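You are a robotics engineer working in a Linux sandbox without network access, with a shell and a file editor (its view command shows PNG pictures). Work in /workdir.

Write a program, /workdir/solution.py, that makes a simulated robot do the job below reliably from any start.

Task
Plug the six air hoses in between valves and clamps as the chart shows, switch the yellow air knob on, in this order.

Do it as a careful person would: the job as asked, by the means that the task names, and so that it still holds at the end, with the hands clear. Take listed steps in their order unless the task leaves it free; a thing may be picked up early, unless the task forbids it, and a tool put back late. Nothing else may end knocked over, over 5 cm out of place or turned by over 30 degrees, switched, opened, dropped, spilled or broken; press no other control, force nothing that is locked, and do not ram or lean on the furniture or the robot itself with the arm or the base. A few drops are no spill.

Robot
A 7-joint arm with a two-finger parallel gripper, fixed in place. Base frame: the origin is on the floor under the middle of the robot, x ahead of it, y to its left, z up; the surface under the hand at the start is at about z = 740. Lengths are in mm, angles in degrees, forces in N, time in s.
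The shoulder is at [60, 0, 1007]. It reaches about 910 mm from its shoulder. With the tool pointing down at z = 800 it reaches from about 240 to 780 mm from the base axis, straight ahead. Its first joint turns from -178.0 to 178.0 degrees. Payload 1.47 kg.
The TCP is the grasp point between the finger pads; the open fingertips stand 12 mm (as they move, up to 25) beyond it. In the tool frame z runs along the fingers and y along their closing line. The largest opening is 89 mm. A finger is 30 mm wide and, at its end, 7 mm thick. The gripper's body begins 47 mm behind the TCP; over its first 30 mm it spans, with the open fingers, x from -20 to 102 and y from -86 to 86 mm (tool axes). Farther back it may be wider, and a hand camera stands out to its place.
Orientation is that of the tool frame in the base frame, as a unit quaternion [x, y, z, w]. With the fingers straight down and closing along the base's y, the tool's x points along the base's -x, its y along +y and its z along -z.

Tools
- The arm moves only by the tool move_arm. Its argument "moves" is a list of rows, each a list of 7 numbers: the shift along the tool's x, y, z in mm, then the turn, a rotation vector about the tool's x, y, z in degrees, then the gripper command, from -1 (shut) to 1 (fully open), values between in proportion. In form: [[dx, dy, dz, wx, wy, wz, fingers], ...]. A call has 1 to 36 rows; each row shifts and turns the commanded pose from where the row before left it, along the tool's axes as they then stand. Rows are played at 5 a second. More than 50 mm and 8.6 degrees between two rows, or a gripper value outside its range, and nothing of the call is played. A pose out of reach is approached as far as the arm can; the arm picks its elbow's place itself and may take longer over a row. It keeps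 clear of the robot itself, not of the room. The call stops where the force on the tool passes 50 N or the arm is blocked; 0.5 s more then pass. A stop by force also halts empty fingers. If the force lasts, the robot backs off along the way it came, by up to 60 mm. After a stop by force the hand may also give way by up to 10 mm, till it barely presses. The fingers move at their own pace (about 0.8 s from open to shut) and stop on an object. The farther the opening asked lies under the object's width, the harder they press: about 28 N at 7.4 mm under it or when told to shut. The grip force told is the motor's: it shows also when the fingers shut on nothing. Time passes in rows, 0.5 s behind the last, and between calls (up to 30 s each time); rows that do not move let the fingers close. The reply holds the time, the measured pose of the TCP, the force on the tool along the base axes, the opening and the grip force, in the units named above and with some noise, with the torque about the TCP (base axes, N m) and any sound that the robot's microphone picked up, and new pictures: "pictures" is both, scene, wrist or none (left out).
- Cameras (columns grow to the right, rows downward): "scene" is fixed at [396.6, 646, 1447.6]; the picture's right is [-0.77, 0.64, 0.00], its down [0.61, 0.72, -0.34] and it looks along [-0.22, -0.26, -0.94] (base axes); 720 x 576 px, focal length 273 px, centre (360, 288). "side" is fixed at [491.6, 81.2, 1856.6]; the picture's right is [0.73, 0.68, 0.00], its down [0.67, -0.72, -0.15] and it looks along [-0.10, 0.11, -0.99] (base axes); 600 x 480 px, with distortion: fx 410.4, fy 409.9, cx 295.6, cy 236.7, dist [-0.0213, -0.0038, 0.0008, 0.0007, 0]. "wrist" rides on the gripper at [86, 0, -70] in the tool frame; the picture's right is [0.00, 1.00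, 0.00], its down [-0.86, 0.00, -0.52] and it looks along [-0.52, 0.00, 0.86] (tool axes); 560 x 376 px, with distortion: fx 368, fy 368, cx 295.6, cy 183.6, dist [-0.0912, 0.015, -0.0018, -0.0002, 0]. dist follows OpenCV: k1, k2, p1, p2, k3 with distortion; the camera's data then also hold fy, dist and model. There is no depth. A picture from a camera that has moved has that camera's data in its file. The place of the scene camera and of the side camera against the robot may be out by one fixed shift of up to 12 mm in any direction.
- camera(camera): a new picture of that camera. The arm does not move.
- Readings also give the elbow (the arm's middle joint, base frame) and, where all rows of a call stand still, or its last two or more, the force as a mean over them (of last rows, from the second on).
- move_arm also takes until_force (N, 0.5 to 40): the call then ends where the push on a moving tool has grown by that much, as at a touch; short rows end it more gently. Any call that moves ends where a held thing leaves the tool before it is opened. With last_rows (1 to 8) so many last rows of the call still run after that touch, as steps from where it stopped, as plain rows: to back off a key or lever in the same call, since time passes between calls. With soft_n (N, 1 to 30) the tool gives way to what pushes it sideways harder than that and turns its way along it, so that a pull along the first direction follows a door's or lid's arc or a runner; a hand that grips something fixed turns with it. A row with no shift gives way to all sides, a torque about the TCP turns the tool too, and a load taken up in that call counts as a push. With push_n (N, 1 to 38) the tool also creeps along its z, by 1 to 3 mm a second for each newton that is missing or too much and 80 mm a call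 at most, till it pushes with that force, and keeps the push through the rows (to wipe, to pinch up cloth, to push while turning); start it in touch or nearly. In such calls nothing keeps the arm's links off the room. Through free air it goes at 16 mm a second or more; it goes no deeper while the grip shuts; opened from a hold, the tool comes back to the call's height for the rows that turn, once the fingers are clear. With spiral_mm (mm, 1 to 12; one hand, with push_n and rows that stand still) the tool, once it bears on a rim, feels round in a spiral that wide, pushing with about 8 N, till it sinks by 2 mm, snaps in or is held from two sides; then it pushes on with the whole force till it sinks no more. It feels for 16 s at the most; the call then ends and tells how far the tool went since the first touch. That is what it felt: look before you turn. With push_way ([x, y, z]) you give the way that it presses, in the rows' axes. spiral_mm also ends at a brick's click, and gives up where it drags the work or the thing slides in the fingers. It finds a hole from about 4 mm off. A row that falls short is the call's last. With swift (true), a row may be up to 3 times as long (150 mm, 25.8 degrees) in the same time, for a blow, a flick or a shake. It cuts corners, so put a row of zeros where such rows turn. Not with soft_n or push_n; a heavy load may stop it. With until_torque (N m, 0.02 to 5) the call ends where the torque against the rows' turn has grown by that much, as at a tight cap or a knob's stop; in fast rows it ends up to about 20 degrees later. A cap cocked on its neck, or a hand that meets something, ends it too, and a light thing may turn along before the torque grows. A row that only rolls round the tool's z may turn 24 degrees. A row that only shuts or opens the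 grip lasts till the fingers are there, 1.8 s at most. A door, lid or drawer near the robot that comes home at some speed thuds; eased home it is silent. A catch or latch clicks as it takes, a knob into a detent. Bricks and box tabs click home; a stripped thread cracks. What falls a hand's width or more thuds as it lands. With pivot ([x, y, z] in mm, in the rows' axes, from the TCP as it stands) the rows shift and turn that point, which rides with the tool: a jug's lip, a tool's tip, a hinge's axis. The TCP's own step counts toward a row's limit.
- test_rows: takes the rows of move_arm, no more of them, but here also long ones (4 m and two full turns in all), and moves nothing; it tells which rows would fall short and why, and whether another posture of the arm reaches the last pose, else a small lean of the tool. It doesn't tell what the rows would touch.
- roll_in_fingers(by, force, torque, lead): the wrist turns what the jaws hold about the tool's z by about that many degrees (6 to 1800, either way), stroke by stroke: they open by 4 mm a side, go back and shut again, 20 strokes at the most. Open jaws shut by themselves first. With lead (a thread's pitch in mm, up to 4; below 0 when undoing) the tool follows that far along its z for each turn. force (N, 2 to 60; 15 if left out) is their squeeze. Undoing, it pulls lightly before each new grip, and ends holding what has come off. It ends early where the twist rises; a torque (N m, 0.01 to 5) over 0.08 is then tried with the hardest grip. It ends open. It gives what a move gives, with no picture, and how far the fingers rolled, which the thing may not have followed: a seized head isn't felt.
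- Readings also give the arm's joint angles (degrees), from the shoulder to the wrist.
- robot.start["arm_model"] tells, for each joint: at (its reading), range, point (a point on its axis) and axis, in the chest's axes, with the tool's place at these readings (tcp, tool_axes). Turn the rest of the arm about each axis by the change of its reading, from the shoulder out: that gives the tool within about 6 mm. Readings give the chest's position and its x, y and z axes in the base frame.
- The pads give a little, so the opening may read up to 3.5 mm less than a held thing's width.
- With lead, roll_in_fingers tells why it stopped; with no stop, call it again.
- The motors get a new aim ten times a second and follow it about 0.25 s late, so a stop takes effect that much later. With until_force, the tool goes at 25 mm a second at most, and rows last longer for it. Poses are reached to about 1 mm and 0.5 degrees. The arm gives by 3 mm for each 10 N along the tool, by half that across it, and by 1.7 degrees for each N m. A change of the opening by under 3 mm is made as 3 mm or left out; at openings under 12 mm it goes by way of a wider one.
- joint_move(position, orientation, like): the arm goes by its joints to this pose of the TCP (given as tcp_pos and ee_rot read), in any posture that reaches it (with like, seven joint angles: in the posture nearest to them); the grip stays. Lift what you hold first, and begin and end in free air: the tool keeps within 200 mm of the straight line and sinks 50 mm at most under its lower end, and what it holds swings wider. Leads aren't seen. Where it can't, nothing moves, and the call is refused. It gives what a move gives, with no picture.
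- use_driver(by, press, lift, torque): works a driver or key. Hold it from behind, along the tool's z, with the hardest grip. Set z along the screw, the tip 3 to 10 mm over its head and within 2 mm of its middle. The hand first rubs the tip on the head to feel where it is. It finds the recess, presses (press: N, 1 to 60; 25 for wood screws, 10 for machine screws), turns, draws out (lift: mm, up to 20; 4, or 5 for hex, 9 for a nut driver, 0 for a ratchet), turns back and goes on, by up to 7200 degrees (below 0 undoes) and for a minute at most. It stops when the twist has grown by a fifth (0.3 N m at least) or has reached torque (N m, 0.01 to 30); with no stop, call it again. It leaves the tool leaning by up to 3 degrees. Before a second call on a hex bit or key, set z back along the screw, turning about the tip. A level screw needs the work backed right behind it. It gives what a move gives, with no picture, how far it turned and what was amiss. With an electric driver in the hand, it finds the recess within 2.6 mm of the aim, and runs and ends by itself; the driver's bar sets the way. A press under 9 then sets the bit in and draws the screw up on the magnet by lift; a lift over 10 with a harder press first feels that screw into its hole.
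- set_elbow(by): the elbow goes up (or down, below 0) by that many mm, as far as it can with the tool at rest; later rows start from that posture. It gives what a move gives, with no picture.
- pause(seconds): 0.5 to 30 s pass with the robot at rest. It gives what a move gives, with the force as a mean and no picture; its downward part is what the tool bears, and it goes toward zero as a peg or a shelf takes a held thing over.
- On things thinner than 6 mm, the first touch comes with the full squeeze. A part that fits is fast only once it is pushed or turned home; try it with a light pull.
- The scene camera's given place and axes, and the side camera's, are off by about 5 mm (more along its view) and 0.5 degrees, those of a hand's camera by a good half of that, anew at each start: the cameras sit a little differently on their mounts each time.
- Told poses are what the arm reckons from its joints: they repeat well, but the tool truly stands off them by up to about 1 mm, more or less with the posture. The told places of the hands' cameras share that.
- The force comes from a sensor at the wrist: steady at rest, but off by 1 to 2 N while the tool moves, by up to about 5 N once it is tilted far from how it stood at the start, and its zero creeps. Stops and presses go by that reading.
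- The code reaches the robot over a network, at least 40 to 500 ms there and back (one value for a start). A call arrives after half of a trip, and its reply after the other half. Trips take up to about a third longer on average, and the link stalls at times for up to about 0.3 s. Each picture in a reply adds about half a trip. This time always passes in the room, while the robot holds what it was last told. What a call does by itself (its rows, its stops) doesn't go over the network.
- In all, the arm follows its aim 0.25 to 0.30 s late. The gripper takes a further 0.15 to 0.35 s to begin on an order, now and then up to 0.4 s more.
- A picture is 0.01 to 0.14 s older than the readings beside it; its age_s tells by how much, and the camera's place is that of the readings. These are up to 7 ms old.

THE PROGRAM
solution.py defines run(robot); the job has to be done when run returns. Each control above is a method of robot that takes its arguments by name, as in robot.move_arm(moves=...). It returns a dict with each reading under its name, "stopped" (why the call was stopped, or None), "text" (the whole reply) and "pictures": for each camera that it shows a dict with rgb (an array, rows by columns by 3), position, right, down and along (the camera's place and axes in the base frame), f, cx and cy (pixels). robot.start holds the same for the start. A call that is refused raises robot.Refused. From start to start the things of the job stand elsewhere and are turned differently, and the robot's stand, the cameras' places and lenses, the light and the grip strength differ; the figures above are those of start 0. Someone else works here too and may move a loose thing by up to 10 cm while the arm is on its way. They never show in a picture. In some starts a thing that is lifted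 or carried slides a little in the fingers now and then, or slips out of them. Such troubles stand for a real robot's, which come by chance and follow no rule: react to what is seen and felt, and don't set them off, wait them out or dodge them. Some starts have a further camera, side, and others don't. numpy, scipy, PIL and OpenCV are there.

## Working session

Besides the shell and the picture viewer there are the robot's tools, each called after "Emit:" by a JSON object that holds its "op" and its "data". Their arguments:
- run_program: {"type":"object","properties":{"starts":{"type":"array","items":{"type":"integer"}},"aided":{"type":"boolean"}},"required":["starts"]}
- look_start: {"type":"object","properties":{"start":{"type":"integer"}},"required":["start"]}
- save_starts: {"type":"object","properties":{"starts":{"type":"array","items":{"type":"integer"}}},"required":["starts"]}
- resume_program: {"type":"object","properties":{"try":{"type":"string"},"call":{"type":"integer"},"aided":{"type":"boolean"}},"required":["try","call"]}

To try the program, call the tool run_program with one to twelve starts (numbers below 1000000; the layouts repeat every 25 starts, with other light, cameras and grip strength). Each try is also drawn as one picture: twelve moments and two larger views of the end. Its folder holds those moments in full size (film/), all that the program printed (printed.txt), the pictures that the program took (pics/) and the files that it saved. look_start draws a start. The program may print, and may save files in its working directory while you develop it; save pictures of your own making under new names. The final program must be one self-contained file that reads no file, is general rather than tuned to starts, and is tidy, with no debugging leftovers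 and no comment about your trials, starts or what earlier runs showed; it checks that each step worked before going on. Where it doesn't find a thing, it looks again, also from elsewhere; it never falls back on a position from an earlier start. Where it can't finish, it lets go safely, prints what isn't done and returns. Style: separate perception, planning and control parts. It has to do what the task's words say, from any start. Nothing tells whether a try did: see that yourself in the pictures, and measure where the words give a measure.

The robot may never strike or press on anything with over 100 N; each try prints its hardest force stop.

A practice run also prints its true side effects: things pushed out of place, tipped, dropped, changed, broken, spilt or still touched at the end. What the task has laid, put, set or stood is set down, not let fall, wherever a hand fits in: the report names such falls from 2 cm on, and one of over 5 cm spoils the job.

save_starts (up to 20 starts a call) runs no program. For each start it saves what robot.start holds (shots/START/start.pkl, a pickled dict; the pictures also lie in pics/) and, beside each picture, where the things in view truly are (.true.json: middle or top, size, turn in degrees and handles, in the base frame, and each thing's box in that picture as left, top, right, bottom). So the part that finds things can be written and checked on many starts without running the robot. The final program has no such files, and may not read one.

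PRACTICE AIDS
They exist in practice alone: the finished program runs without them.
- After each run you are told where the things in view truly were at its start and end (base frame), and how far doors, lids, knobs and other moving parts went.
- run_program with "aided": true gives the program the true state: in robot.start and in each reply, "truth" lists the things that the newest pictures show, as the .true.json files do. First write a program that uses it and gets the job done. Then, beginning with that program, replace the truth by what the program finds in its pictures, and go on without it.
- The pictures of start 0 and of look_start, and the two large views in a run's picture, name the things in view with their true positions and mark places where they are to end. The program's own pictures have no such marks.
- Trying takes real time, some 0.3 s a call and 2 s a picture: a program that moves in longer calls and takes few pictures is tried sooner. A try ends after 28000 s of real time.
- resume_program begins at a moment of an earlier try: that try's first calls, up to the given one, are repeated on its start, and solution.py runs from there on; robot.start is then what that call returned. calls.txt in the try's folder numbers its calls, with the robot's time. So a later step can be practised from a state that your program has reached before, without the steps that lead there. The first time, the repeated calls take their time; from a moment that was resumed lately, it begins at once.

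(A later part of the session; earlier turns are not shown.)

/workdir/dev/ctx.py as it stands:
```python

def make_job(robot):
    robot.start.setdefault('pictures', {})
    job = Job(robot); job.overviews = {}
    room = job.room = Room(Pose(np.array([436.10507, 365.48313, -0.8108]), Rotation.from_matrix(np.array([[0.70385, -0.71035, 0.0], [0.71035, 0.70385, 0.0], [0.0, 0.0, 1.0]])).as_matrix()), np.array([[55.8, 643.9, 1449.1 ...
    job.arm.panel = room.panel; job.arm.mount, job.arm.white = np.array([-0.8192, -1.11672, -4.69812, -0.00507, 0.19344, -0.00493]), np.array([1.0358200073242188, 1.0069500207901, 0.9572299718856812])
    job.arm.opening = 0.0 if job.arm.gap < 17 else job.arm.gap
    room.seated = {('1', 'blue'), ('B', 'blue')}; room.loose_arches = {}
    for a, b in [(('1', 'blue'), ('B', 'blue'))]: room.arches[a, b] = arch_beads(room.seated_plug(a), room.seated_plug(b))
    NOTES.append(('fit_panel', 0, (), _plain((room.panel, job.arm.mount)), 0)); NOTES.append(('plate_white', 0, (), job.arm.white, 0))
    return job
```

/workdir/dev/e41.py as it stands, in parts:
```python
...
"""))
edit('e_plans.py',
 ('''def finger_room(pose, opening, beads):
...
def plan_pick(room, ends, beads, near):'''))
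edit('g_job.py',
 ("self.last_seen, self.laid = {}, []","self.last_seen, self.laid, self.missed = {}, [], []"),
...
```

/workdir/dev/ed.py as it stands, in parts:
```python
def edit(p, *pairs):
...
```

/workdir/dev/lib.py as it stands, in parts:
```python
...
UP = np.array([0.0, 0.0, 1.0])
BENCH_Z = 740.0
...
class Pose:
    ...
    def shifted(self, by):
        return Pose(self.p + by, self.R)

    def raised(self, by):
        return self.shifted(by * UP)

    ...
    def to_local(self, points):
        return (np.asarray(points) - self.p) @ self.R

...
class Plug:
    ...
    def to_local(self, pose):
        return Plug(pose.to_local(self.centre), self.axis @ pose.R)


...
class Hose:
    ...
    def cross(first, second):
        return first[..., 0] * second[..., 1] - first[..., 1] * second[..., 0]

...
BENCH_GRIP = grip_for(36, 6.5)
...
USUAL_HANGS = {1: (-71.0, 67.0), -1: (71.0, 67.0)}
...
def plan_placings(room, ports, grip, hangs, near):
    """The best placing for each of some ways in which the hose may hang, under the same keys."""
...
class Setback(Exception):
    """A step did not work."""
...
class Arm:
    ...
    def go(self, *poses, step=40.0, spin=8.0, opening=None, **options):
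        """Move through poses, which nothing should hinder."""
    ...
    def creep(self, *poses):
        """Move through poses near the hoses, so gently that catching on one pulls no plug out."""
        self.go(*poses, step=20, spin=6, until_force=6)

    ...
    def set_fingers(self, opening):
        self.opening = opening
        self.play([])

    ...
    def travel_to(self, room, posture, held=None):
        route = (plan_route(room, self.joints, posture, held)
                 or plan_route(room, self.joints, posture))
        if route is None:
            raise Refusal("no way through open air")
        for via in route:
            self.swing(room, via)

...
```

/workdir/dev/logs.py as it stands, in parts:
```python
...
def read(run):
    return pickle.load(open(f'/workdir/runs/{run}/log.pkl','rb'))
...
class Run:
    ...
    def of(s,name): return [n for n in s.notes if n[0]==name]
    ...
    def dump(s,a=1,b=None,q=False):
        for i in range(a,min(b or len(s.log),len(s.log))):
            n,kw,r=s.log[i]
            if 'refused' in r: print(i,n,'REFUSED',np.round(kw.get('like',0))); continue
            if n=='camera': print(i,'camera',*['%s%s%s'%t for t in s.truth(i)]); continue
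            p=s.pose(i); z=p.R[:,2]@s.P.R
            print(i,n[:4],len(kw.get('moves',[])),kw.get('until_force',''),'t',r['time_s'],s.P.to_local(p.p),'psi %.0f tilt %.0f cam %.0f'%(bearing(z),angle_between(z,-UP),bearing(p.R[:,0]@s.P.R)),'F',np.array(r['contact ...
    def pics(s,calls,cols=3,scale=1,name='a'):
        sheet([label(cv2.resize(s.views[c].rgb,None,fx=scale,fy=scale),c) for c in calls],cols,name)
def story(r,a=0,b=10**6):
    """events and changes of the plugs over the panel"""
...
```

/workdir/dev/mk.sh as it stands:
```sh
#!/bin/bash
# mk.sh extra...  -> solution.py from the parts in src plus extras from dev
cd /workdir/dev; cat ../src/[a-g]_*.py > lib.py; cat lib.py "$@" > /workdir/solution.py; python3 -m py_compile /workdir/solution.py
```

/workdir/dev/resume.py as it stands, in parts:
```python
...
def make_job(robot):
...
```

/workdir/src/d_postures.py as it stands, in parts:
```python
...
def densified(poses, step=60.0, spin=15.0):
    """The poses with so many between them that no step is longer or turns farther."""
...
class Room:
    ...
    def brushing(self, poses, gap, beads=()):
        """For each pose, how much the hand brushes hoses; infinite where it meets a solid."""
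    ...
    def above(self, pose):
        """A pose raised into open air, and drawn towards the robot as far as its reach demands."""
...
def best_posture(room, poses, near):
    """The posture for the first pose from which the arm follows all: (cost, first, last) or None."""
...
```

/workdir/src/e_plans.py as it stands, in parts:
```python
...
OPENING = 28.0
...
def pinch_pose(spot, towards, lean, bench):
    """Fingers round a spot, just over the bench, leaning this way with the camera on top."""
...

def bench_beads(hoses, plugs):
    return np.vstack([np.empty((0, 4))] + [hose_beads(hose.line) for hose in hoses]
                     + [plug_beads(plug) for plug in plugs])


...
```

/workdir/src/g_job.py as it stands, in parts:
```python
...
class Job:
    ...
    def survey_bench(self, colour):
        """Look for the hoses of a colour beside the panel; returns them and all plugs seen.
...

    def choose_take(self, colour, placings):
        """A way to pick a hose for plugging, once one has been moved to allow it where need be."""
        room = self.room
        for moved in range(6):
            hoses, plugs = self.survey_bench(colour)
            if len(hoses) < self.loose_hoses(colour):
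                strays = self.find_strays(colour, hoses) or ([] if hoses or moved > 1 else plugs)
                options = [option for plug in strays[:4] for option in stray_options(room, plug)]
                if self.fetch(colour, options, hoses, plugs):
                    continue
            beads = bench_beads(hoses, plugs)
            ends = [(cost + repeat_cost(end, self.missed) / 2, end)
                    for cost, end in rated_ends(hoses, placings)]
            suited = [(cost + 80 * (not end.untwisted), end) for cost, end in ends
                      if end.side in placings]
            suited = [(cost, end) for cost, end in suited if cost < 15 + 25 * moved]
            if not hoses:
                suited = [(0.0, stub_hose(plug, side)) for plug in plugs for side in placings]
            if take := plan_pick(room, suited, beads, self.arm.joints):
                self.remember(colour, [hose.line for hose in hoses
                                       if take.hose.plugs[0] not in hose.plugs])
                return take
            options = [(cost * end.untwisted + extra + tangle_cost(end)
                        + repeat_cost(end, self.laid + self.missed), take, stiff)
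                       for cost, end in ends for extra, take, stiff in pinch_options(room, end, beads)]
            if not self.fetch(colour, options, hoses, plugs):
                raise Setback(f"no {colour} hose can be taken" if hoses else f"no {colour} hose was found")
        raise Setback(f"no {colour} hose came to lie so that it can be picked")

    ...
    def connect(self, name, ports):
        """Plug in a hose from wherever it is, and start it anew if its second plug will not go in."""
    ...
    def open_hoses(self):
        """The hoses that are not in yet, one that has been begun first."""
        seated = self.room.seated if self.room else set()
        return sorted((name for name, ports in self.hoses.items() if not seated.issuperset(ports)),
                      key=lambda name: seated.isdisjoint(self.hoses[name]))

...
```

View /workdir/tmp/a.png

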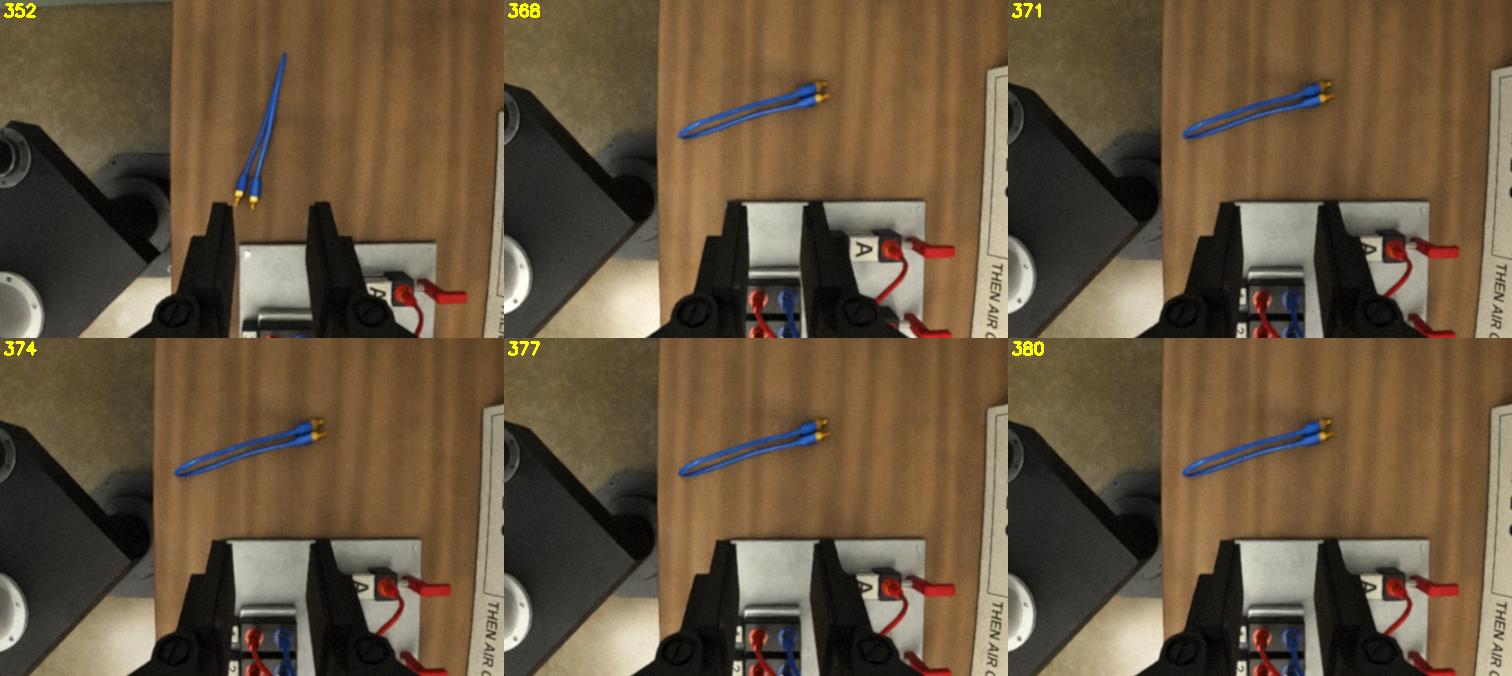

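```bash
cd /workdir/dev; cat > e42.py <<'EOF'
from ed import edit
edit('e_plans.py',
 ("def bench_beads(hoses, plugs):",'''def plan_nudge(room, hose, sense, near):
    """How the shut fingers push over a hose that stands on edge: (poses, posture) or None."""
    along, options = hose.plugs[0].axis, []
    aside, spot = sense * np.cross(UP, along), hose.line[len(hose.line) // 3]
    for flip, lean in itertools.product((1, -1), (0, 25)):
        pose = pinch_pose(spot, flip * along, lean, room.panel.p[2] + BENCH_Z).raised(8)
        start, end = pose.shifted(-45 * aside), pose.shifted(65 * aside)
        way = [room.above(start.raised(80)), start, end, room.above(end.raised(80))]
        if (np.isfinite(room.brushing(densified(way), 0.0).sum())
                and (found := best_posture(room, way, near))):
            options.append((found[0] + lean, way, found[1]))
    return min(options, key=lambda option: option[0])[1:] if options else None


def bench_beads(hoses, plugs):'''))
edit('g_job.py',
 ("""                raise Setback(f"no {colour} hose can be taken" if hoses else f"no {colour} hose was found")
""","""                self.nudge(colour, hoses, (-1) ** moved)
"""),
 ("    def choose_take(",'''    def nudge(self, colour, hoses, sense):
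        """Push a hose aside, where the fingers fit round none."""
        for hose, way in itertools.product(hoses, (sense, -sense)):
            if plan := plan_nudge(self.room, hose, way, self.arm.joints):
                (_, start, end, out), posture = plan
                self.arm.travel_to(self.room, posture)
                self.arm.go(start.raised(30), opening=0.0)
                self.arm.creep(start, end)
                self.arm.go(out)
                self.arm.set_fingers(OPENING)
                return
        raise Setback(f"no {colour} hose " + ("can be taken" if hoses else "was found"))

    def choose_take('''))
EOF
python3 e42.py; python3 resume.py 034_start31 369; cat > x1.py <<'EOF'
def run(robot):
    job = make_job(robot); job.half_of = lambda colour: 1
    job.last_seen['blue'] = [np.array([190., 480, 748])]
    hoses, plugs = job.survey_bench('blue')
    job.nudge('blue', hoses, SENSE)
    job.hoses = {'h': (('3', 'blue'), ('C', 'blue'))}
    while job.open_hoses(): job.connect('h', job.hoses['h'])
SENSE = 1
EOF
./mk.sh ctx.py x1.py tap.py; python3 - <<'EOF'
from logs import *
r=Run('034_start31')
r.pics([13,28,30,101,118,355],3,0.9)
EOF
```

```text
seated {('B', 'red'), ('1', 'blue'), ('A', 'red'), ('2', 'red'), ('B', 'blue'), ('1', 'red'), ('2', 'blue'), ('A', 'blue')}Traceback (most recent call last):
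  File "<stdin>", line 3, in <module>
  File "/workdir/dev/logs.py", line 51, in pics
    sheet([label(cv2.resize(s.views[c].rgb,None,fx=scale,fy=scale),c) for c in calls],cols,name)
                            ~~~~~~~^^^
KeyError: 355
```

View /workdir/tmp/a.png

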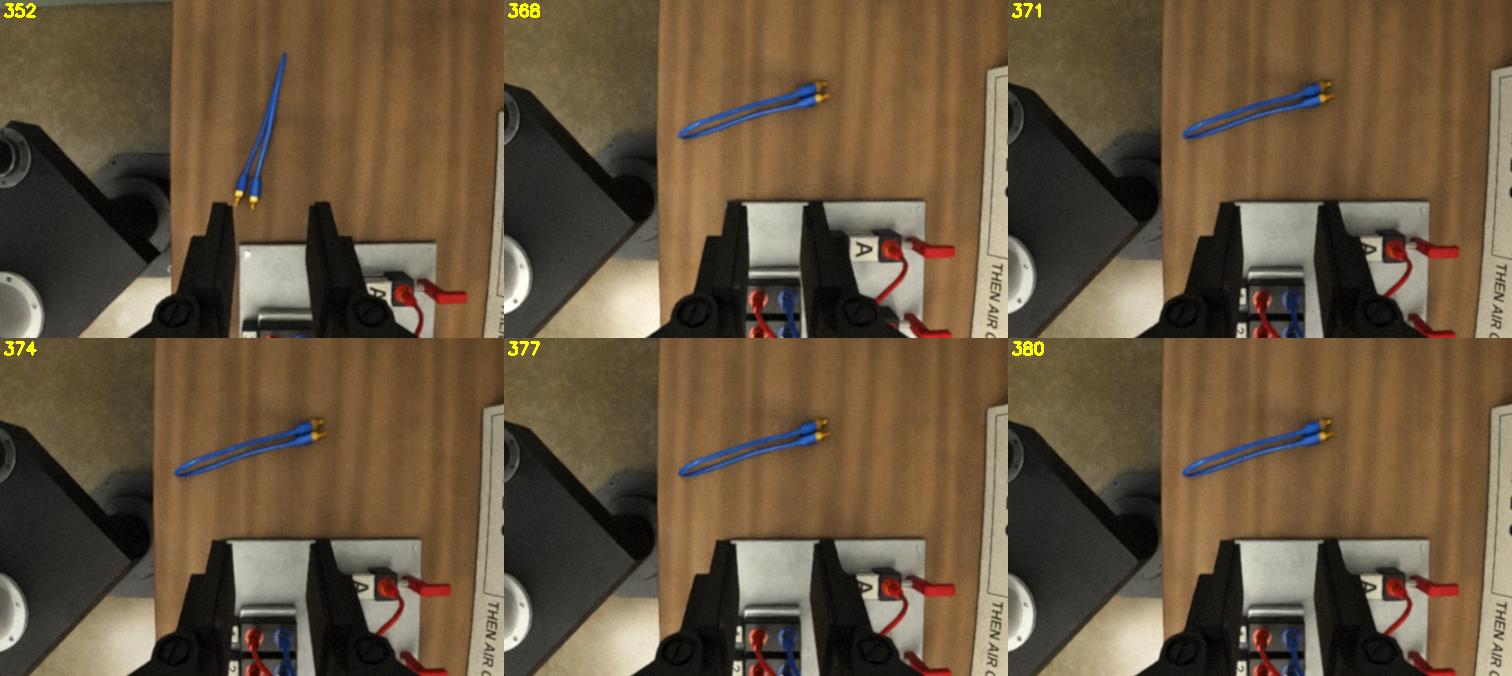

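```bash
cd /workdir/dev; python3 - <<'EOF'
from logs import *
r=Run('034_start31')
r.pics([13,28,30,101,118,352],3,0.8,'b')
for n in r.of('plan_fetch'):
    if n[3]: t=n[3][0]; print(n[1],'width',t.width,'side',t.hose.side,'untw',t.hose.untwisted,'hooked',round(t.hose.hooked,2),r.P.to_local(t.pose.p),r.P.to_local(t.hose.plugs[0].centre))
EOF
```

```text
14 width 14.4 side 1 untw True hooked 0 [121.9 253.1 766. ] [117.3 246.6 748. ]
102 width 14.4 side -1 untw True hooked 0 [ 24.4 277.  766. ] [ 27.1 269.4 748. ]
264 width 14.4 side -1 untw True hooked 0 [  60.1 -310.8  766. ] [  60.1 -302.8  748. ]
353 width 6.0 side -1 untw False hooked -0.97 [-69.9 359.3 770.1] [-93.  234.7 748. ]
```

View /workdir/tmp/b.png

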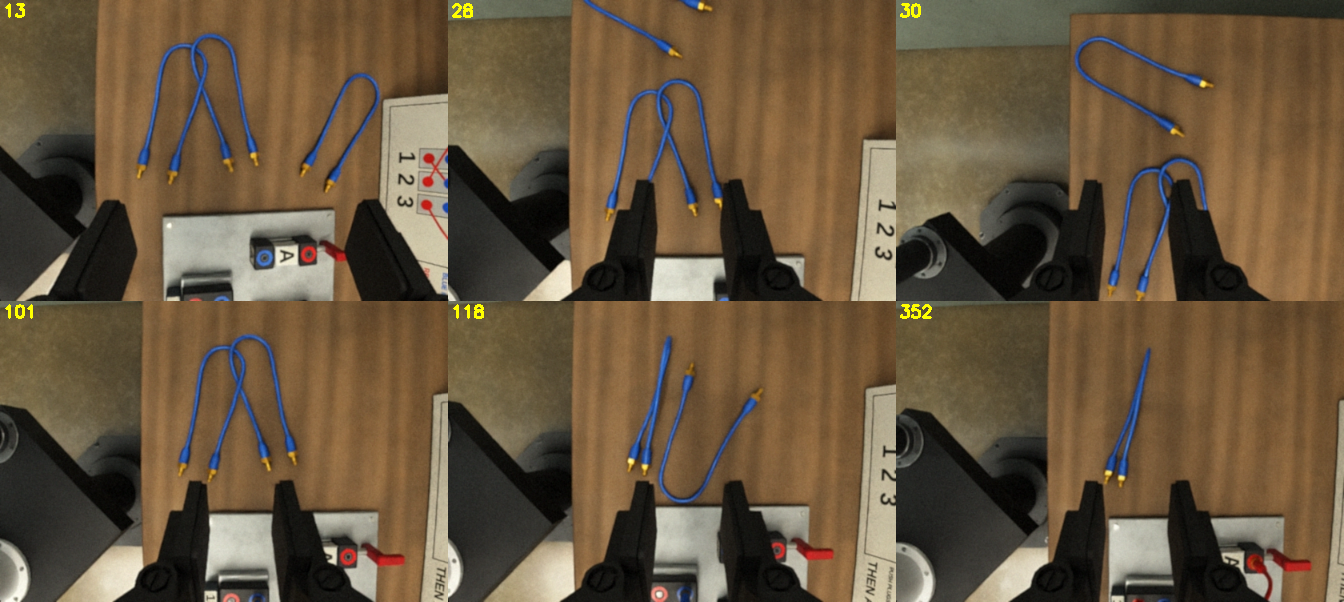

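Emit:
{"op": "resume_program", "data": {"try": "034_start31", "call": 369, "aided": true}}

```text
start 31: the program ran to its end; ended at 1063 s after 87 calls; force stops 0; side effects: none; picture: runs/035_start31/film.png
truly, at the start (base frame, mm): blue air hose middle [118.0, 480.0, 746.0]; blue hose plug middle [155.0, 370.0, 748.0], turned 23.0 degrees; blue hose plug middle [195.0, 396.0, 749.0], turned 46.0 degrees; blue air hose middle [154.0, 540.0, 746.0]; blue hose plug middle [241.0, 467.0, 748.0], turned -103.0 degrees; blue hose plug middle [264.0, 503.0, 748.0], turned -116.0 degrees; blue air hose middle [344.0, 668.0, 744.0]; blue hose plug middle [345.0, 553.0, 748.0], turned -112.0 degrees; blue hose plug middle [395.0, 564.0, 748.0], turned -32.0 degrees; red air hose middle [524.0, -87.0, 742.0]; red hose plug middle [465.0, 13.0, 748.0], turned -163.0 degrees; red hose plug middle [514.0, 28.0, 748.0], turned -156.0 degrees; red air hose middle [731.0, 33.0, 746.0]; red hose plug middle [620.0, 64.0, 748.0], turned -100.0 degrees; red hose plug middle [633.0, 77.0, 749.0], turned -128.0 degrees; red air hose middle [794.0, 72.0, 746.0]
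truly, at the end (base frame, mm): blue air hose middle [498.0, 237.0, 907.0]; blue hose plug middle [539.0, 239.0, 797.0], turned 27.0 degrees; blue hose plug middle [448.0, 238.0, 799.0], turned 2.0 degrees; blue air hose middle [391.0, 336.0, 907.0]; blue hose plug middle [381.0, 397.0, 797.0], turned -86.0 degrees; blue hose plug middle [413.0, 273.0, 804.0], turned -67.0 degrees; blue air hose middle [418.0, 322.0, 910.0]; blue hose plug middle [380.0, 306.0, 800.0], turned -150.0 degrees; blue hose plug middle [459.0, 319.0, 798.0], turned 110.0 degrees; red air hose middle [367.0, 315.0, 899.0]; red hose plug middle [354.0, 280.0, 805.0], turned -89.0 degrees; red hose plug middle [352.0, 325.0, 775.0], turned -127.0 degrees; red air hose middle [712.0, 42.0, 746.0]; red hose plug middle [605.0, 48.0, 750.0], turned -161.0 degrees; red hose plug middle [603.0, 71.0, 749.0], turned -53.0 degrees; red air hose middle [330.0, 218.0, 889.0]
Setback at h: the hose is not where it was seen
real 312 cpu 10 robot 1063 calls 88
```

```bash
cd /workdir/dev; cat ctx.py | cut -c1-400 | sed -n 8,10p; python3 - <<'EOF'
from logs import *
r=Run('035_start31')
story(r)
r.dump(1,45,q=True)
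r.pics(sorted(r.views)[:6],3,0.8)
EOF
```

```text
    room.seated = {('B', 'red'), ('1', 'blue'), ('A', 'red'), ('2', 'red'), ('B', 'blue'), ('1', 'red'), ('2', 'blue'), ('A', 'blue')}; room.loose_arches = {}
    for a, b in [(('1', 'blue'), ('B', 'blue')), (('A', 'blue'), ('2', 'blue')), (('1', 'red'), ('B', 'red')), (('2', 'red'), ('A', 'red'))]: room.arches[a, b] = arch_beads(room.seated_plug(a), room.seated_plug(b))
    NOTES.append(('fit_panel', 0, (), _plain((room.panel, job.arm.mount)), 0)); NOTES.append(('plate_white', 0, (), job.arm.white, 0))
0 b(34,111,798)0 b(-31,1,805)2 b(-31,48,801)1 b(34,1,799)2 r(-68,48,806)2 r(-38,81,776)0 | 8 plug_in_first | 10 grasp | 14 recover !!the hose is not where it was seen | 15 plug_in_first | 18 grasp | 28 b(15,198,1140)20 b(-89,182,977)10 | 29 b(35,-143,1159)2 | 30 b(36,-143,1040)2 | 32 b(33,-112,849)2 b(26,-192,764)11 | 33 seat_plug Cblue | 34 b(33,-112,820)2 b(27,-189,764)7 | 35 b(35,-112,816)2 | 36 b(35,-112,809)3 | 37 b(38,-114,815)3 b(28,-191,764)8 | 38 b(37,-113,812)3 | 39 b(32,-111,816)3 | 40 b(33,-112,811)3 | 41 b(34,-112,815)3 | 42 b(35,-112,809)3 | 46 b(34,-112,804)1 b(27,-189,764)5 | 49 b(34,-112,798)1 snap | 53 plug_in_second | 67 b(-33,-49,848)2 | 68 seat_plug 3blue | 69 b(-33,-49,822)2 | 70 b(-31,-45,816)2 | 71 b(-31,-47,811)3 | 72 b(-30,-46,816)4 | 73 b(-30,-46,812)6 | 74 b(-33,-49,817)5 | 75 b(-34,-50,814)5 | 76 b(-31,-47,817)6 | 77 b(-31,-47,812)5 | 80 b(-31,-47,809)1 | 81 b(-32,-48,806)1 | 83 b(-32,-48,804)2 | 84 b(-32,-48,800)1 snap | 
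1 join 0  t 866.9 [ -41.6  201.9 1103.5] psi 90 tilt 31 cam 90 F [-0.3 -0.1 -0.1] gap 28.3   [ 26 -10  20 110  35  81 -95]
2 camera b[ 34. 111. 798.]0 b[-31.   1. 805.]2 b[-31.  48. 801.]1 b[ 34.   1. 799.]2 r[-68.  48. 806.]2 r[-38.  81. 776.]0
3 join 0  t 870.3 [-112.6  228.5  993.7] psi -100 tilt 0 cam 25 F [ 0.6 -0.4  0.1] gap 28.3   [ 29 -18  38 127  12  68 -10]
4 move 5  t 872.3 [-113.1  229.3  804.2] psi 80 tilt 0 cam 25 F [ 0.1 -0.6  0.1] gap 0.0   [ 27   5  43 143  -6  33   5]
5 move 8 6 t 878.6 [-158.7  327.4  774.2] psi 35 tilt 0 cam 25 F [ 0.4 -0.7  0.1] gap 0.0   [ 43  15  41 140 -20  30  30]
6 move 2  t 879.8 [-159.5  329.   854.6] psi -100 tilt 0 cam 25 F [ 0.2 -0.1  0.3] gap 0.0   [ 37  -1  49 138   1  43  16]
7 move 1  t 881.4 [-159.6  329.   854.3] psi -127 tilt 0 cam 25 F [ 0.4 -0.4  0.2] gap 27.9   [ 37   0  49 138   0  43  16]
8 join 0  t 887.9 [ -42.2  202.5 1104.2] psi 90 tilt 31 cam 90 F [ 0.2 -0.1  0.2] gap 27.9   [ 25 -10  21 110  35  81 -95]
9 camera b[ 34. 111. 798.]0 b[-31.   1. 805.]2 b[-31.  48. 801.]1 b[ 34.   1. 799.]2 r[-68.  48. 806.]2 r[-38.  81. 776.]0
10 join 0  t 891.9 [-85.2 316.6 949.7] psi -32 tilt 52 cam 67 F [-0.1 -0.1 -0.3] gap 27.9   [ 13  10  90 130 -69  73  23]
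11 join 0  t 894.7 [-52.4 264.9 843. ] psi -0 tilt 54 cam -0 F [-1.   0.3 -0.2] gap 27.9   [ -10   58   89  153 -131   76  116]
12 move 1  t 895.6 [-53.2 265.  812.8] psi -0 tilt 54 cam 0 F [-0.8  0.3 -0.3] gap 27.9   [  -6   58   82  152 -137   77  120]
13 camera b[ 34. 111. 798.]0 b[-31.   1. 805.]2 b[-31.  48. 801.]1 b[ 34.   1. 799.]2 r[-68.  48. 806.]2 r[-38.  81. 776.]0
14 move 1  t 897.1 [-53.  265.  812.8] psi -0 tilt 54 cam 0 F [-0.8  0.4 -0.3] gap 27.9   [  -6   58   82  152 -137   77  120]
15 join 0  t 899.4 [ 11.4 256.5 992.2] psi -1 tilt 28 cam 14 F [-0.2 -0.1 -0.3] gap 27.9   [-12  58 108 123 -81  78  62]
16 join 0  t 902.4 [   0.4  237.6 1103.8] psi 90 tilt 31 cam 90 F [-0.1 -0.5  0. ] gap 27.9   [-17  61 112 100 -36  80 -41]
17 camera b[ 34. 111. 798.]0 b[-31.   1. 805.]2 b[-31.  48. 801.]1 b[ 34.   1. 799.]2 r[-68.  48. 806.]2 r[-38.  81. 776.]0
18 join 0  t 906.8 [-55.5 248.5 983.1] psi -10 tilt 54 cam -10 F [-0.6  0.1 -0.5] gap 27.9   [ -17   61  117  148 -106   91  105]
19 move 5  t 908.7 [-54.7 247.3 812.3] psi -10 tilt 54 cam -10 F [-0.9  0.4 -0.6] gap 27.9   [  -2   59   83  152 -130   86  125]
20 camera b[ 34. 111. 798.]0 b[-31.   1. 805.]2 b[-31.  48. 801.]1 b[ 34.   1. 799.]2 r[-68.  48. 806.]2 r[-38.  81. 776.]0
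21 move 2  t 910.4 [-15.4 236.6 782.4] psi -12 tilt 54 cam -12 F [-0.8  0.4 -0.1] gap 27.9   [   1   61   74  145 -135   84  125]
22 move 10 3 t 913.2 [-15.  237.  767.2] psi -12 tilt 54 cam -12 F [-0.8  0.1  0.3] gap 27.9  stopped in row 10: the force on the tool changed by as much  [   3   62   72  144 -137   83  127]
23 move 1  t 914.2 [-15.  237.3 768.4] psi -12 tilt 54 cam -12 F [-0.8  0.4 -0.3] gap 27.9   [   3   62   72  144 -137   84  127]
24 move 1  t 915.8 [-14.8 237.2 768.5] psi -12 tilt 54 cam -12 F [-0.6  0.4  0. ] gap 14.4   [   3   62   72  144 -137   84  127]
25 move 16  t 919.8 [ -60.6  265.  1097.5] psi -10 tilt 54 cam -10 F [-0.8  0.6 -1. ] gap 14.4   [-16  56 131 136 -93  94  96]
26 join 0  t 922.5 [ -60.4  265.6 1117.5] psi 0 tilt 0 cam 45 F [ 0.3 -0.1 -0.7] gap 14.4   [  4  53 116  90 -50 110  20]
27 join 0  t 924.4 [ -34.6  295.7 1023. ] psi -68 tilt 34 cam 81 F [ 0.5 -0.1 -0.4] gap 14.4   [ 31  27  72  95 -52 100 -23]
28 join 0  t 926.3 [  -0.6  219.1 1156.9] psi -55 tilt 55 cam 105 F [ 0.1  0.1 -1.1] gap 14.4   [ 58   1  30  99 -55  90 -65]
29 join 0  t 929.2 [  15.7 -138.6 1183.2] psi -15 tilt 36 cam 165 F [-0.3  0.1 -0.2] gap 14.4   [ 111  -48  -57  108  -56   68 -151]
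30 move 6  t 931.2 [  16.  -138.4 1064. ] psi -15 tilt 36 cam 165 F [-0.5  0.1 -0.7] gap 14.4   [ 108  -53  -66  125  -67   54 -144]
31 paus 0  t 933.9 [  16.  -138.1 1064.4] psi -15 tilt 36 cam 165 F [-0.4  0.2 -0.7] gap 14.4   [ 108  -53  -66  125  -67   55 -144]
32 move 19  t 938.4 [  13.7 -107.5  873.8] psi -15 tilt 36 cam 165 F [-0.6 -0.1 -0.7] gap 14.4   [ 118  -51  -94  137 -100   36 -118]
33 camera b[  33. -112.  850.]2 b[  26. -192.  764.]11 b[ 34. 111. 798.]0 b[-31.   1. 805.]2 b[-31.  48. 801.]1 b[ 34.   1. 799.]2 r[-68.  48. 806.]2 r[-38.  81. 776.]0
34 move 2  t 940.0 [  13.9 -107.   844.9] psi -16 tilt 36 cam 168 F [-0.4  0.1 -1. ] gap 14.4   [ 122  -52  -99  136 -105   36 -117]
35 move 1  t 941.0 [  15.4 -107.9  840.5] psi -15 tilt 35 cam 168 F [-0.5  0.1 -0.5] gap 14.4   [ 122  -53 -100  136 -106   35 -117]
36 move 20 3 t 945.6 [  15.6 -107.7  833.3] psi -15 tilt 36 cam 169 F [-0.2 -0.2  0.4] gap 14.4  stopped in row 18: the force on the tool changed by as much  [ 123  -54 -101  136 -108   36 -116]
37 move 2  t 946.8 [  18.6 -109.4  839.4] psi -15 tilt 35 cam 168 F [-0.4  0.1 -0.4] gap 14.4   [ 123  -54 -100  135 -106   36 -117]
38 move 18 3 t 949.6 [  18.4 -108.5  835.9] psi -15 tilt 35 cam 169 F [-0.6 -0.2  0.3] gap 14.4  stopped in row 11: the force on the tool changed by as much  [ 123  -54 -100  135 -107   36 -117]
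39 move 2  t 950.9 [  13.2 -106.4  840.3] psi -15 tilt 35 cam 168 F [-0.4  0.1 -0.5] gap 14.4   [ 122  -53  -99  136 -106   36 -116]
40 move 20 3 t 954.4 [  13.5 -106.9  835.5] psi -15 tilt 36 cam 168 F [ 0.4 -0.6  0.4] gap 14.4  stopped in row 14: the force on the tool changed by as much  [ 123  -53 -100  136 -107   36 -116]
41 move 2  t 955.5 [  14.1 -108.2  839.7] psi -14 tilt 35 cam 168 F [-0.5 -0.2 -0.5] gap 14.4   [ 122  -53 -100  136 -105   35 -118]
42 move 19 3 t 960.1 [  15.5 -107.7  833.6] psi -15 tilt 35 cam 168 F [0.2 0.4 0.7] gap 14.4  stopped in row 19: the force on the tool changed by as much  [ 123  -54 -101  136 -108   36 -116]
43 move 1  t 961.1 [  15.4 -107.7  833.1] psi -15 tilt 36 cam 168 F [-0.8  0.1  3.4] gap 14.4   [ 123  -54 -101  136 -108   36 -116]
44 move 1  t 962.1 [  15.2 -107.5  832.7] psi -15 tilt 36 cam 169 F [ 0.7 -0.1  3.3] gap 14.4   [ 123  -54 -101  136 -108   35 -116]
```

View /workdir/tmp/a.png

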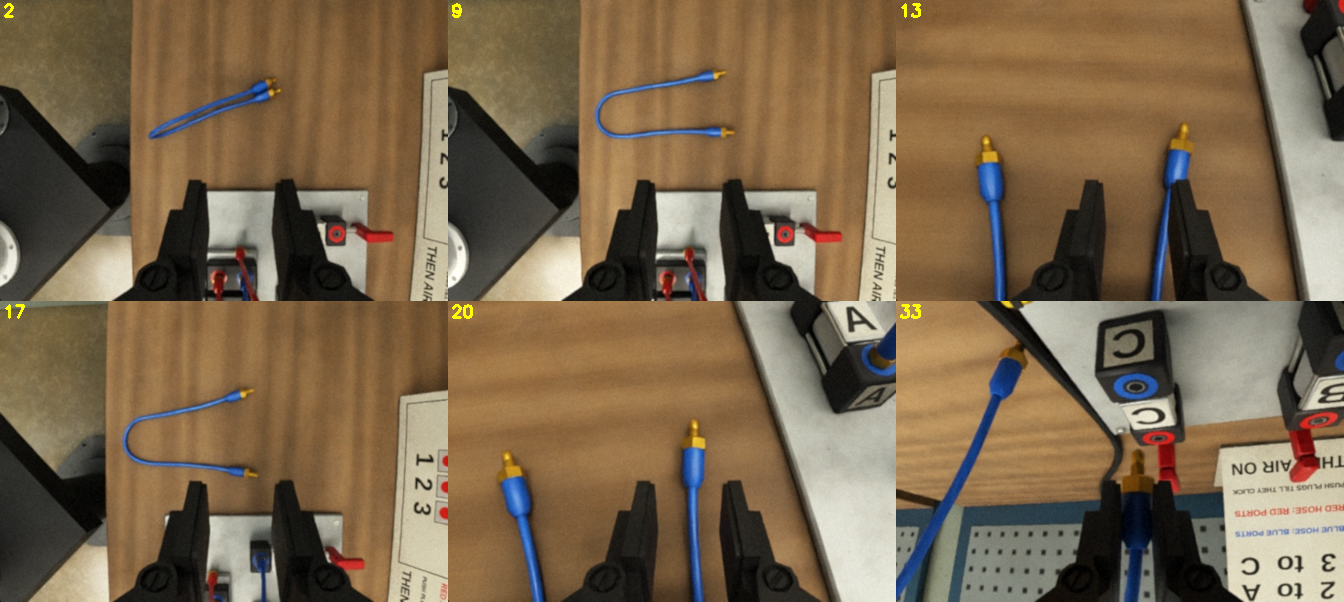

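```bash
cd /workdir/dev; cat > x1.py <<'EOF'
def run(robot):
    job = make_job(robot); job.half_of = lambda colour: 1
    job.last_seen['blue'] = [np.array([190., 480, 748])]
    hoses, plugs = job.survey_bench('blue')
    job.nudge('blue', hoses, -1)
    placings = plan_placings(job.room, (('3', 'blue'), ('C', 'blue')), BENCH_GRIP, USUAL_HANGS, job.arm.joints)
    job.choose_take('blue', placings)
EOF
./mk.sh ctx.py x1.py tap.py
```

```text
(no output)
```

Emit:
{"op": "resume_program", "data": {"try": "034_start31", "call": 369, "aided": true}}

```text
start 31: the program ran to its end; ended at 892 s after 12 calls; force stops 0; side effects: none; picture: runs/036_start31/film.png
truly, at the start (base frame, mm): blue air hose middle [118.0, 480.0, 746.0]; blue hose plug middle [155.0, 370.0, 748.0], turned 23.0 degrees; blue hose plug middle [195.0, 396.0, 749.0], turned 46.0 degrees; blue air hose middle [154.0, 540.0, 746.0]; blue hose plug middle [241.0, 467.0, 748.0], turned -103.0 degrees; blue hose plug middle [264.0, 503.0, 748.0], turned -116.0 degrees; blue air hose middle [344.0, 668.0, 744.0]; blue hose plug middle [345.0, 553.0, 748.0], turned -112.0 degrees; blue hose plug middle [395.0, 564.0, 748.0], turned -32.0 degrees; red air hose middle [524.0, -87.0, 742.0]; red hose plug middle [465.0, 13.0, 748.0], turned -163.0 degrees; red hose plug middle [514.0, 28.0, 748.0], turned -156.0 degrees; red air hose middle [731.0, 33.0, 746.0]; red hose plug middle [620.0, 64.0, 748.0], turned -100.0 degrees; red hose plug middle [633.0, 77.0, 749.0], turned -128.0 degrees; red air hose middle [794.0, 72.0, 746.0]
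truly, at the end (base frame, mm): blue air hose middle [149.0, 415.0, 744.0]; blue hose plug middle [282.0, 431.0, 748.0], turned -42.0 degrees; blue hose plug middle [176.0, 545.0, 748.0], turned 34.0 degrees; blue air hose middle [391.0, 336.0, 907.0]; blue hose plug middle [381.0, 397.0, 797.0], turned -86.0 degrees; blue hose plug middle [413.0, 273.0, 804.0], turned -67.0 degrees; blue air hose middle [418.0, 322.0, 910.0]; blue hose plug middle [380.0, 306.0, 800.0], turned -150.0 degrees; blue hose plug middle [459.0, 319.0, 798.0], turned 110.0 degrees; red air hose middle [367.0, 315.0, 899.0]; red hose plug middle [354.0, 280.0, 805.0], turned -89.0 degrees; red hose plug middle [352.0, 325.0, 775.0], turned -127.0 degrees; red air hose middle [712.0, 42.0, 746.0]; red air hose middle [330.0, 218.0, 889.0]; red hose plug middle [386.0, 245.0, 804.0], turned -49.0 degrees; red hose plug middle [343.0, 210.0, 762.0], turned -49.0 degrees
real 51 cpu 4 robot 891 calls 13
```

```bash
cd /workdir/dev; python3 - <<'EOF'
from logs import *
r=Run('036_start31')
story(r)
r.pics(sorted(r.views)[:6],3,0.8)
EOF
```

```text
0 b(34,111,798)0 b(-31,1,805)2 b(-31,48,801)1 b(34,1,799)2 r(-68,48,806)2 r(-38,81,776)0 r(-70,0,805)2 r(-125,6,763)16 | 
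```

View /workdir/tmp/a.png

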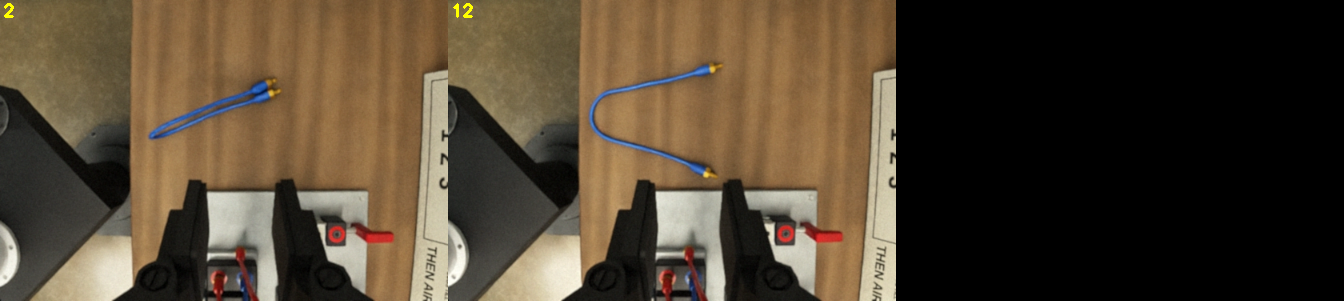

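```bash
cd /workdir/runs/034_start26; ls | head -20; ls film | head -20; tail -3 calls.txt; cd /workdir/dev; python3 - <<'EOF'
from logs import *
r=Run('034_start26')
story(r,280,430)
last=[x for _,_,x in r.log if 'truth' in x][-1]
for t in last['truth']: 
    if 'hose' not in t['name']: print({k:v for k,v in t.items() if k!='box'})
print([ (n[1],n[3]) for n in r.of('knob_angle')])
print([ (n[1],round(n[3][1],2)) for n in r.of('fit_held_plug')])
EOF
```

```text
calls.txt
film
film.png
log.pkl
pics
printed.txt
solution.py
00_0s.png
01_39s.png
02_91s.png
03_140s.png
04_203s.png
05_316s.png
06_440s.png
07_700s.png
08_838s.png
09_983s.png
10_1227s.png
11_1375s.png
584 1372.2 s joint_move
585 1374.5 s joint_move
586 1374.7 s camera
280 b(-31,46,800)0 b(34,-2,798)0 b(35,111,798)1 b(-31,-2,801)1 r(-68,46,801)1 r(105,-2,798)0 | 286 r(-102,-106,1146)43 r(-156,-25,935)20 | 287 r(-99,7,1161)12 r(-167,87,1030)6 | 288 r(-100,6,1042)12 r(-149,60,877)15 | 289 r(-158,63,891)13 | 290 r(-69,-3,850)12 r(-133,46,763)14 | 291 seat_plug 2red | 292 r(-69,-2,821)11 | 293 r(-69,-2,816)11 | 294 r(-69,-2,813)12 r(-131,46,764)11 | 295 r(-69,1,815)11 | 296 r(-68,2,812)9 | 298 r(-132,44,764)10 | 299 r(-68,0,810)4 r(-133,42,764)7 | 300 r(-68,-1,807)1 r(-133,39,764)8 | 301 r(-68,-1,805)1 | 302 r(-131,39,764)7 | 303 r(-68,-1,800)1 snap | 307 plug_in_second | 314 recover !!the loose plug stands where it cannot be | 315 replug grasp | 322 r(-68,-1,803)1 | 323 r(-68,-1,808)2 | 324 r(-68,-1,814)2 pop | 325 r(-64,11,1299)2 r(-128,47,1172)12 | 326 r(-100,7,1161)2 r(-178,19,1028)11 | 327 r(-100,5,1042)2 r(-176,24,898)11 | 328 r(-172,25,908)12 | 329 r(-68,-1,851)2 r(-141,15,764)11 | 330 seat_plug 2red | 331 r(-68,-2,824)3 | 332 r(-67,-1,817)3 r(-139,16,764)8 | 333 r(-68,0,812)2 | 334 r(-68,2,817)3 | 335 r(-68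,1,812)3 | 336 r(-68,-3,818)3 | 337 r(-68,-2,813)3 | 338 r(-68,-2,817)3 | 339 r(-68,-1,812)1 | 342 r(-68,-2,807)1 | 343 r(-138,14,764)6 | 344 r(-68,-2,804)1 | 345 r(-68,-2,800)1 snap | 346 r(-138,12,764)6 | 349 plug_in_second | 364 r(106,109,823)7 | 365 seat_plug Ared | 366 r(-141,16,828)3 | 367 r(-136,15,764)5 | 368 recover !!the plug does not lie well in the finger | 371 plug_in_second | 383 r(-135,15,764)10 | 384 r(105,110,849)3 | 385 seat_plug Ared | 386 r(105,111,823)3 | 387 r(104,111,818)2 | 388 r(105,110,810)2 | 391 r(105,110,808)3 | 392 r(105,110,804)1 | 395 r(105,110,799)1 snap | 399 plug_in_first | 401 grasp | 410 set_down | 416 grasp | 426 b(-95,180,949)17 | 427 b(35,-144,1158)5 | 428 b(33,-145,1037)5 b(50,-190,889)21 | 
[(577, -6.0), (589, 92.0)]
[(42, 0.88), (76, 0.9), (130, 0.86), (158, 0.89), (201, 0.9), (238, 0.86), (292, 0.91), (331, 0.9), (366, 0.14), (386, 0.83), (432, 0.91), (464, 0.88), (516, 0.9), (547, 0.88)]
```

View /workdir/runs/034_start26/film.png

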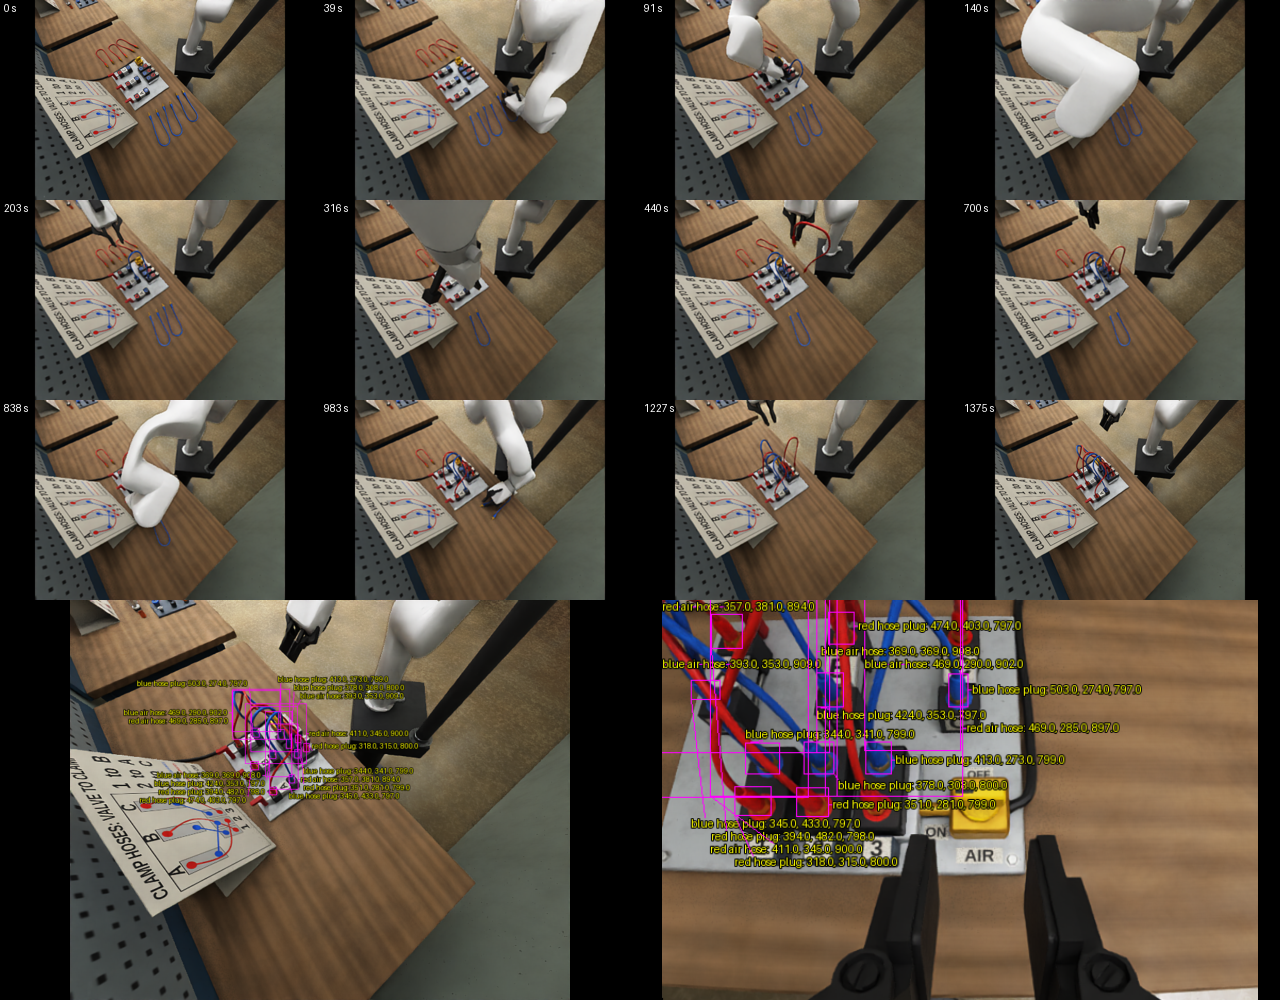

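```bash
cd /workdir/dev; ./mk.sh tap.py; awk 'length>100{print FILENAME":"FNR": "$0}' ../src/*.py | sed 's#../src/##'; cat > unused.py <<'EOF'
import ast,re
s=open('lib.py').read(); t=ast.parse(s)
names=set()
for n in ast.walk(t):
    if isinstance(n,(ast.FunctionDef,ast.ClassDef)): names.add(n.name)
    if isinstance(n,ast.alias): names.add(n.asname or n.name)
    if isinstance(n,ast.Attribute) and isinstance(n.ctx,ast.Store): names.add(n.attr)
for n in t.body:
    if isinstance(n,ast.Assign):
        for x in ast.walk(n.targets[0]):
            if isinstance(x,ast.Name): names.add(x.id)
print('once:',[n for n in names if len(re.findall(r'\b'+n+r'\b',s))<2])
for f in ast.walk(t):
    if isinstance(f,ast.FunctionDef):
        st={x.id for x in ast.walk(f) if isinstance(x,ast.Name) and isinstance(x.ctx,ast.Store)}|{a.arg for a in f.args.args}
        ld={x.id for x in ast.walk(f) if isinstance(x,ast.Name) and isinstance(x.ctx,ast.Load)}
        if st-ld-{'_','self'}: print(f.name,st-ld-{'_','self'})
print('no doc:',[f.name for f in ast.walk(t) if isinstance(f,(ast.FunctionDef,ast.ClassDef)) and not ast.get_docstring(f) and f.end_lineno-f.lineno>4])
EOF
python3 unused.py
```

```text
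c_things.py:161:     """Places where a loose plug may have its collar or its thick sleeve, and that part's station."""
c_things.py:195:         kept = sum(view.sample(view.maps[colour], centres + station * axes) > 0.5 for view in views) > 1
c_things.py:212:     return view.sample(view.unhidden, spine).min() > 0.9 and view.sample(coloured, spine).mean() < 0.4
d_postures.py:181:             np.abs(q[..., None, :4] - self.refused[:, :4]).max(axis=-1).min(axis=-1, initial=999) - 12])
d_postures.py:200:     """Low for a posture with the elbow up, the wrist bent the usual way and no joint near a limit."""
d_postures.py:212:     """The posture for the first pose from which the arm follows all: (cost, first, last) or None."""
d_postures.py:323:     """Poses to see a plug near a place from a new side and past the panel's parts: (penalty, pose)."""
e_plans.py:24: # Where a hose's free plug hangs, by the side on which it lay: (angle from the fingers' lean, reach).
e_plans.py:125:     """Ways to take a hose by its first plug or leg: (cost, take, the plug if the leg were stiff)."""
e_plans.py:160:             options.append((cost + 0.3 * lean + abs(aside), Take(hose, pose, width + 12, width, False)))
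e_plans.py:162:         brushed := room.brushing([take.pose.raised(1.5), backed_off(take.pose, 30)], take.opening).max())]
e_plans.py:210:         over = down.shifted(60 * take.hose.side * np.cross(UP, plug.axis) * (not take.hose.untwisted))
e_plans.py:221:     """The best of some (cost, take, plug) to lay a hose on a half of the bench where it can be picked.
e_plans.py:291:     """The best ways round a hose's first port for its second plug: {angle swept: [(cost, places)]}."""
e_plans.py:327:         around = Rotation.from_rotvec(-np.outer(turns, UP), degrees=True).apply(SHOULDER - self.places)
e_plans.py:348:                                         (yaw, yaw + sweep + twist)) for detour, places in ways[sweep]])
e_plans.py:393:         return [room.above(over.raised(360)), over.raised(240), over.raised(70), self.seat.raised(50)]
e_plans.py:503:     """Poses that hold the knob's handle and turn it from an angle to on: (poses, posture) or None."""
f_control.py:196:         """Press the plug ever harder, twisting it so that it does not bind; tell if it snapped in."""
g_job.py:176:         """Lay a hose where it can be picked, by the best of some ways to take it; tell if one did."""
g_job.py:228:                        for cost, end in ends for extra, take, stiff in pinch_options(room, end, beads)]
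g_job.py:276:             found = best_posture(room, way + [placing.seat] + room.way_out(placing.seat), arm.joints)
g_job.py:335:         plan = plan_transfer(room, plug, first, second_seatings(room, first, port), arm.joints, limit)
g_job.py:379:         """Plug in a hose from wherever it is, and start it anew if its second plug will not go in."""
once: ['KNOB_HANDLE', 'run', 'size']
no doc: ['Job', 'run', '__init__', 'project', 'rays', '__init__', 'unseat', 'furniture_distance', 'solid_distance', '__init__', 'note', 'travel_to', 'look', '__init__', 'look_down_at', 'find_chart', 'plug_in_first', 'plug_in_second', 'read_knob', 'switch_on', 'do']
```

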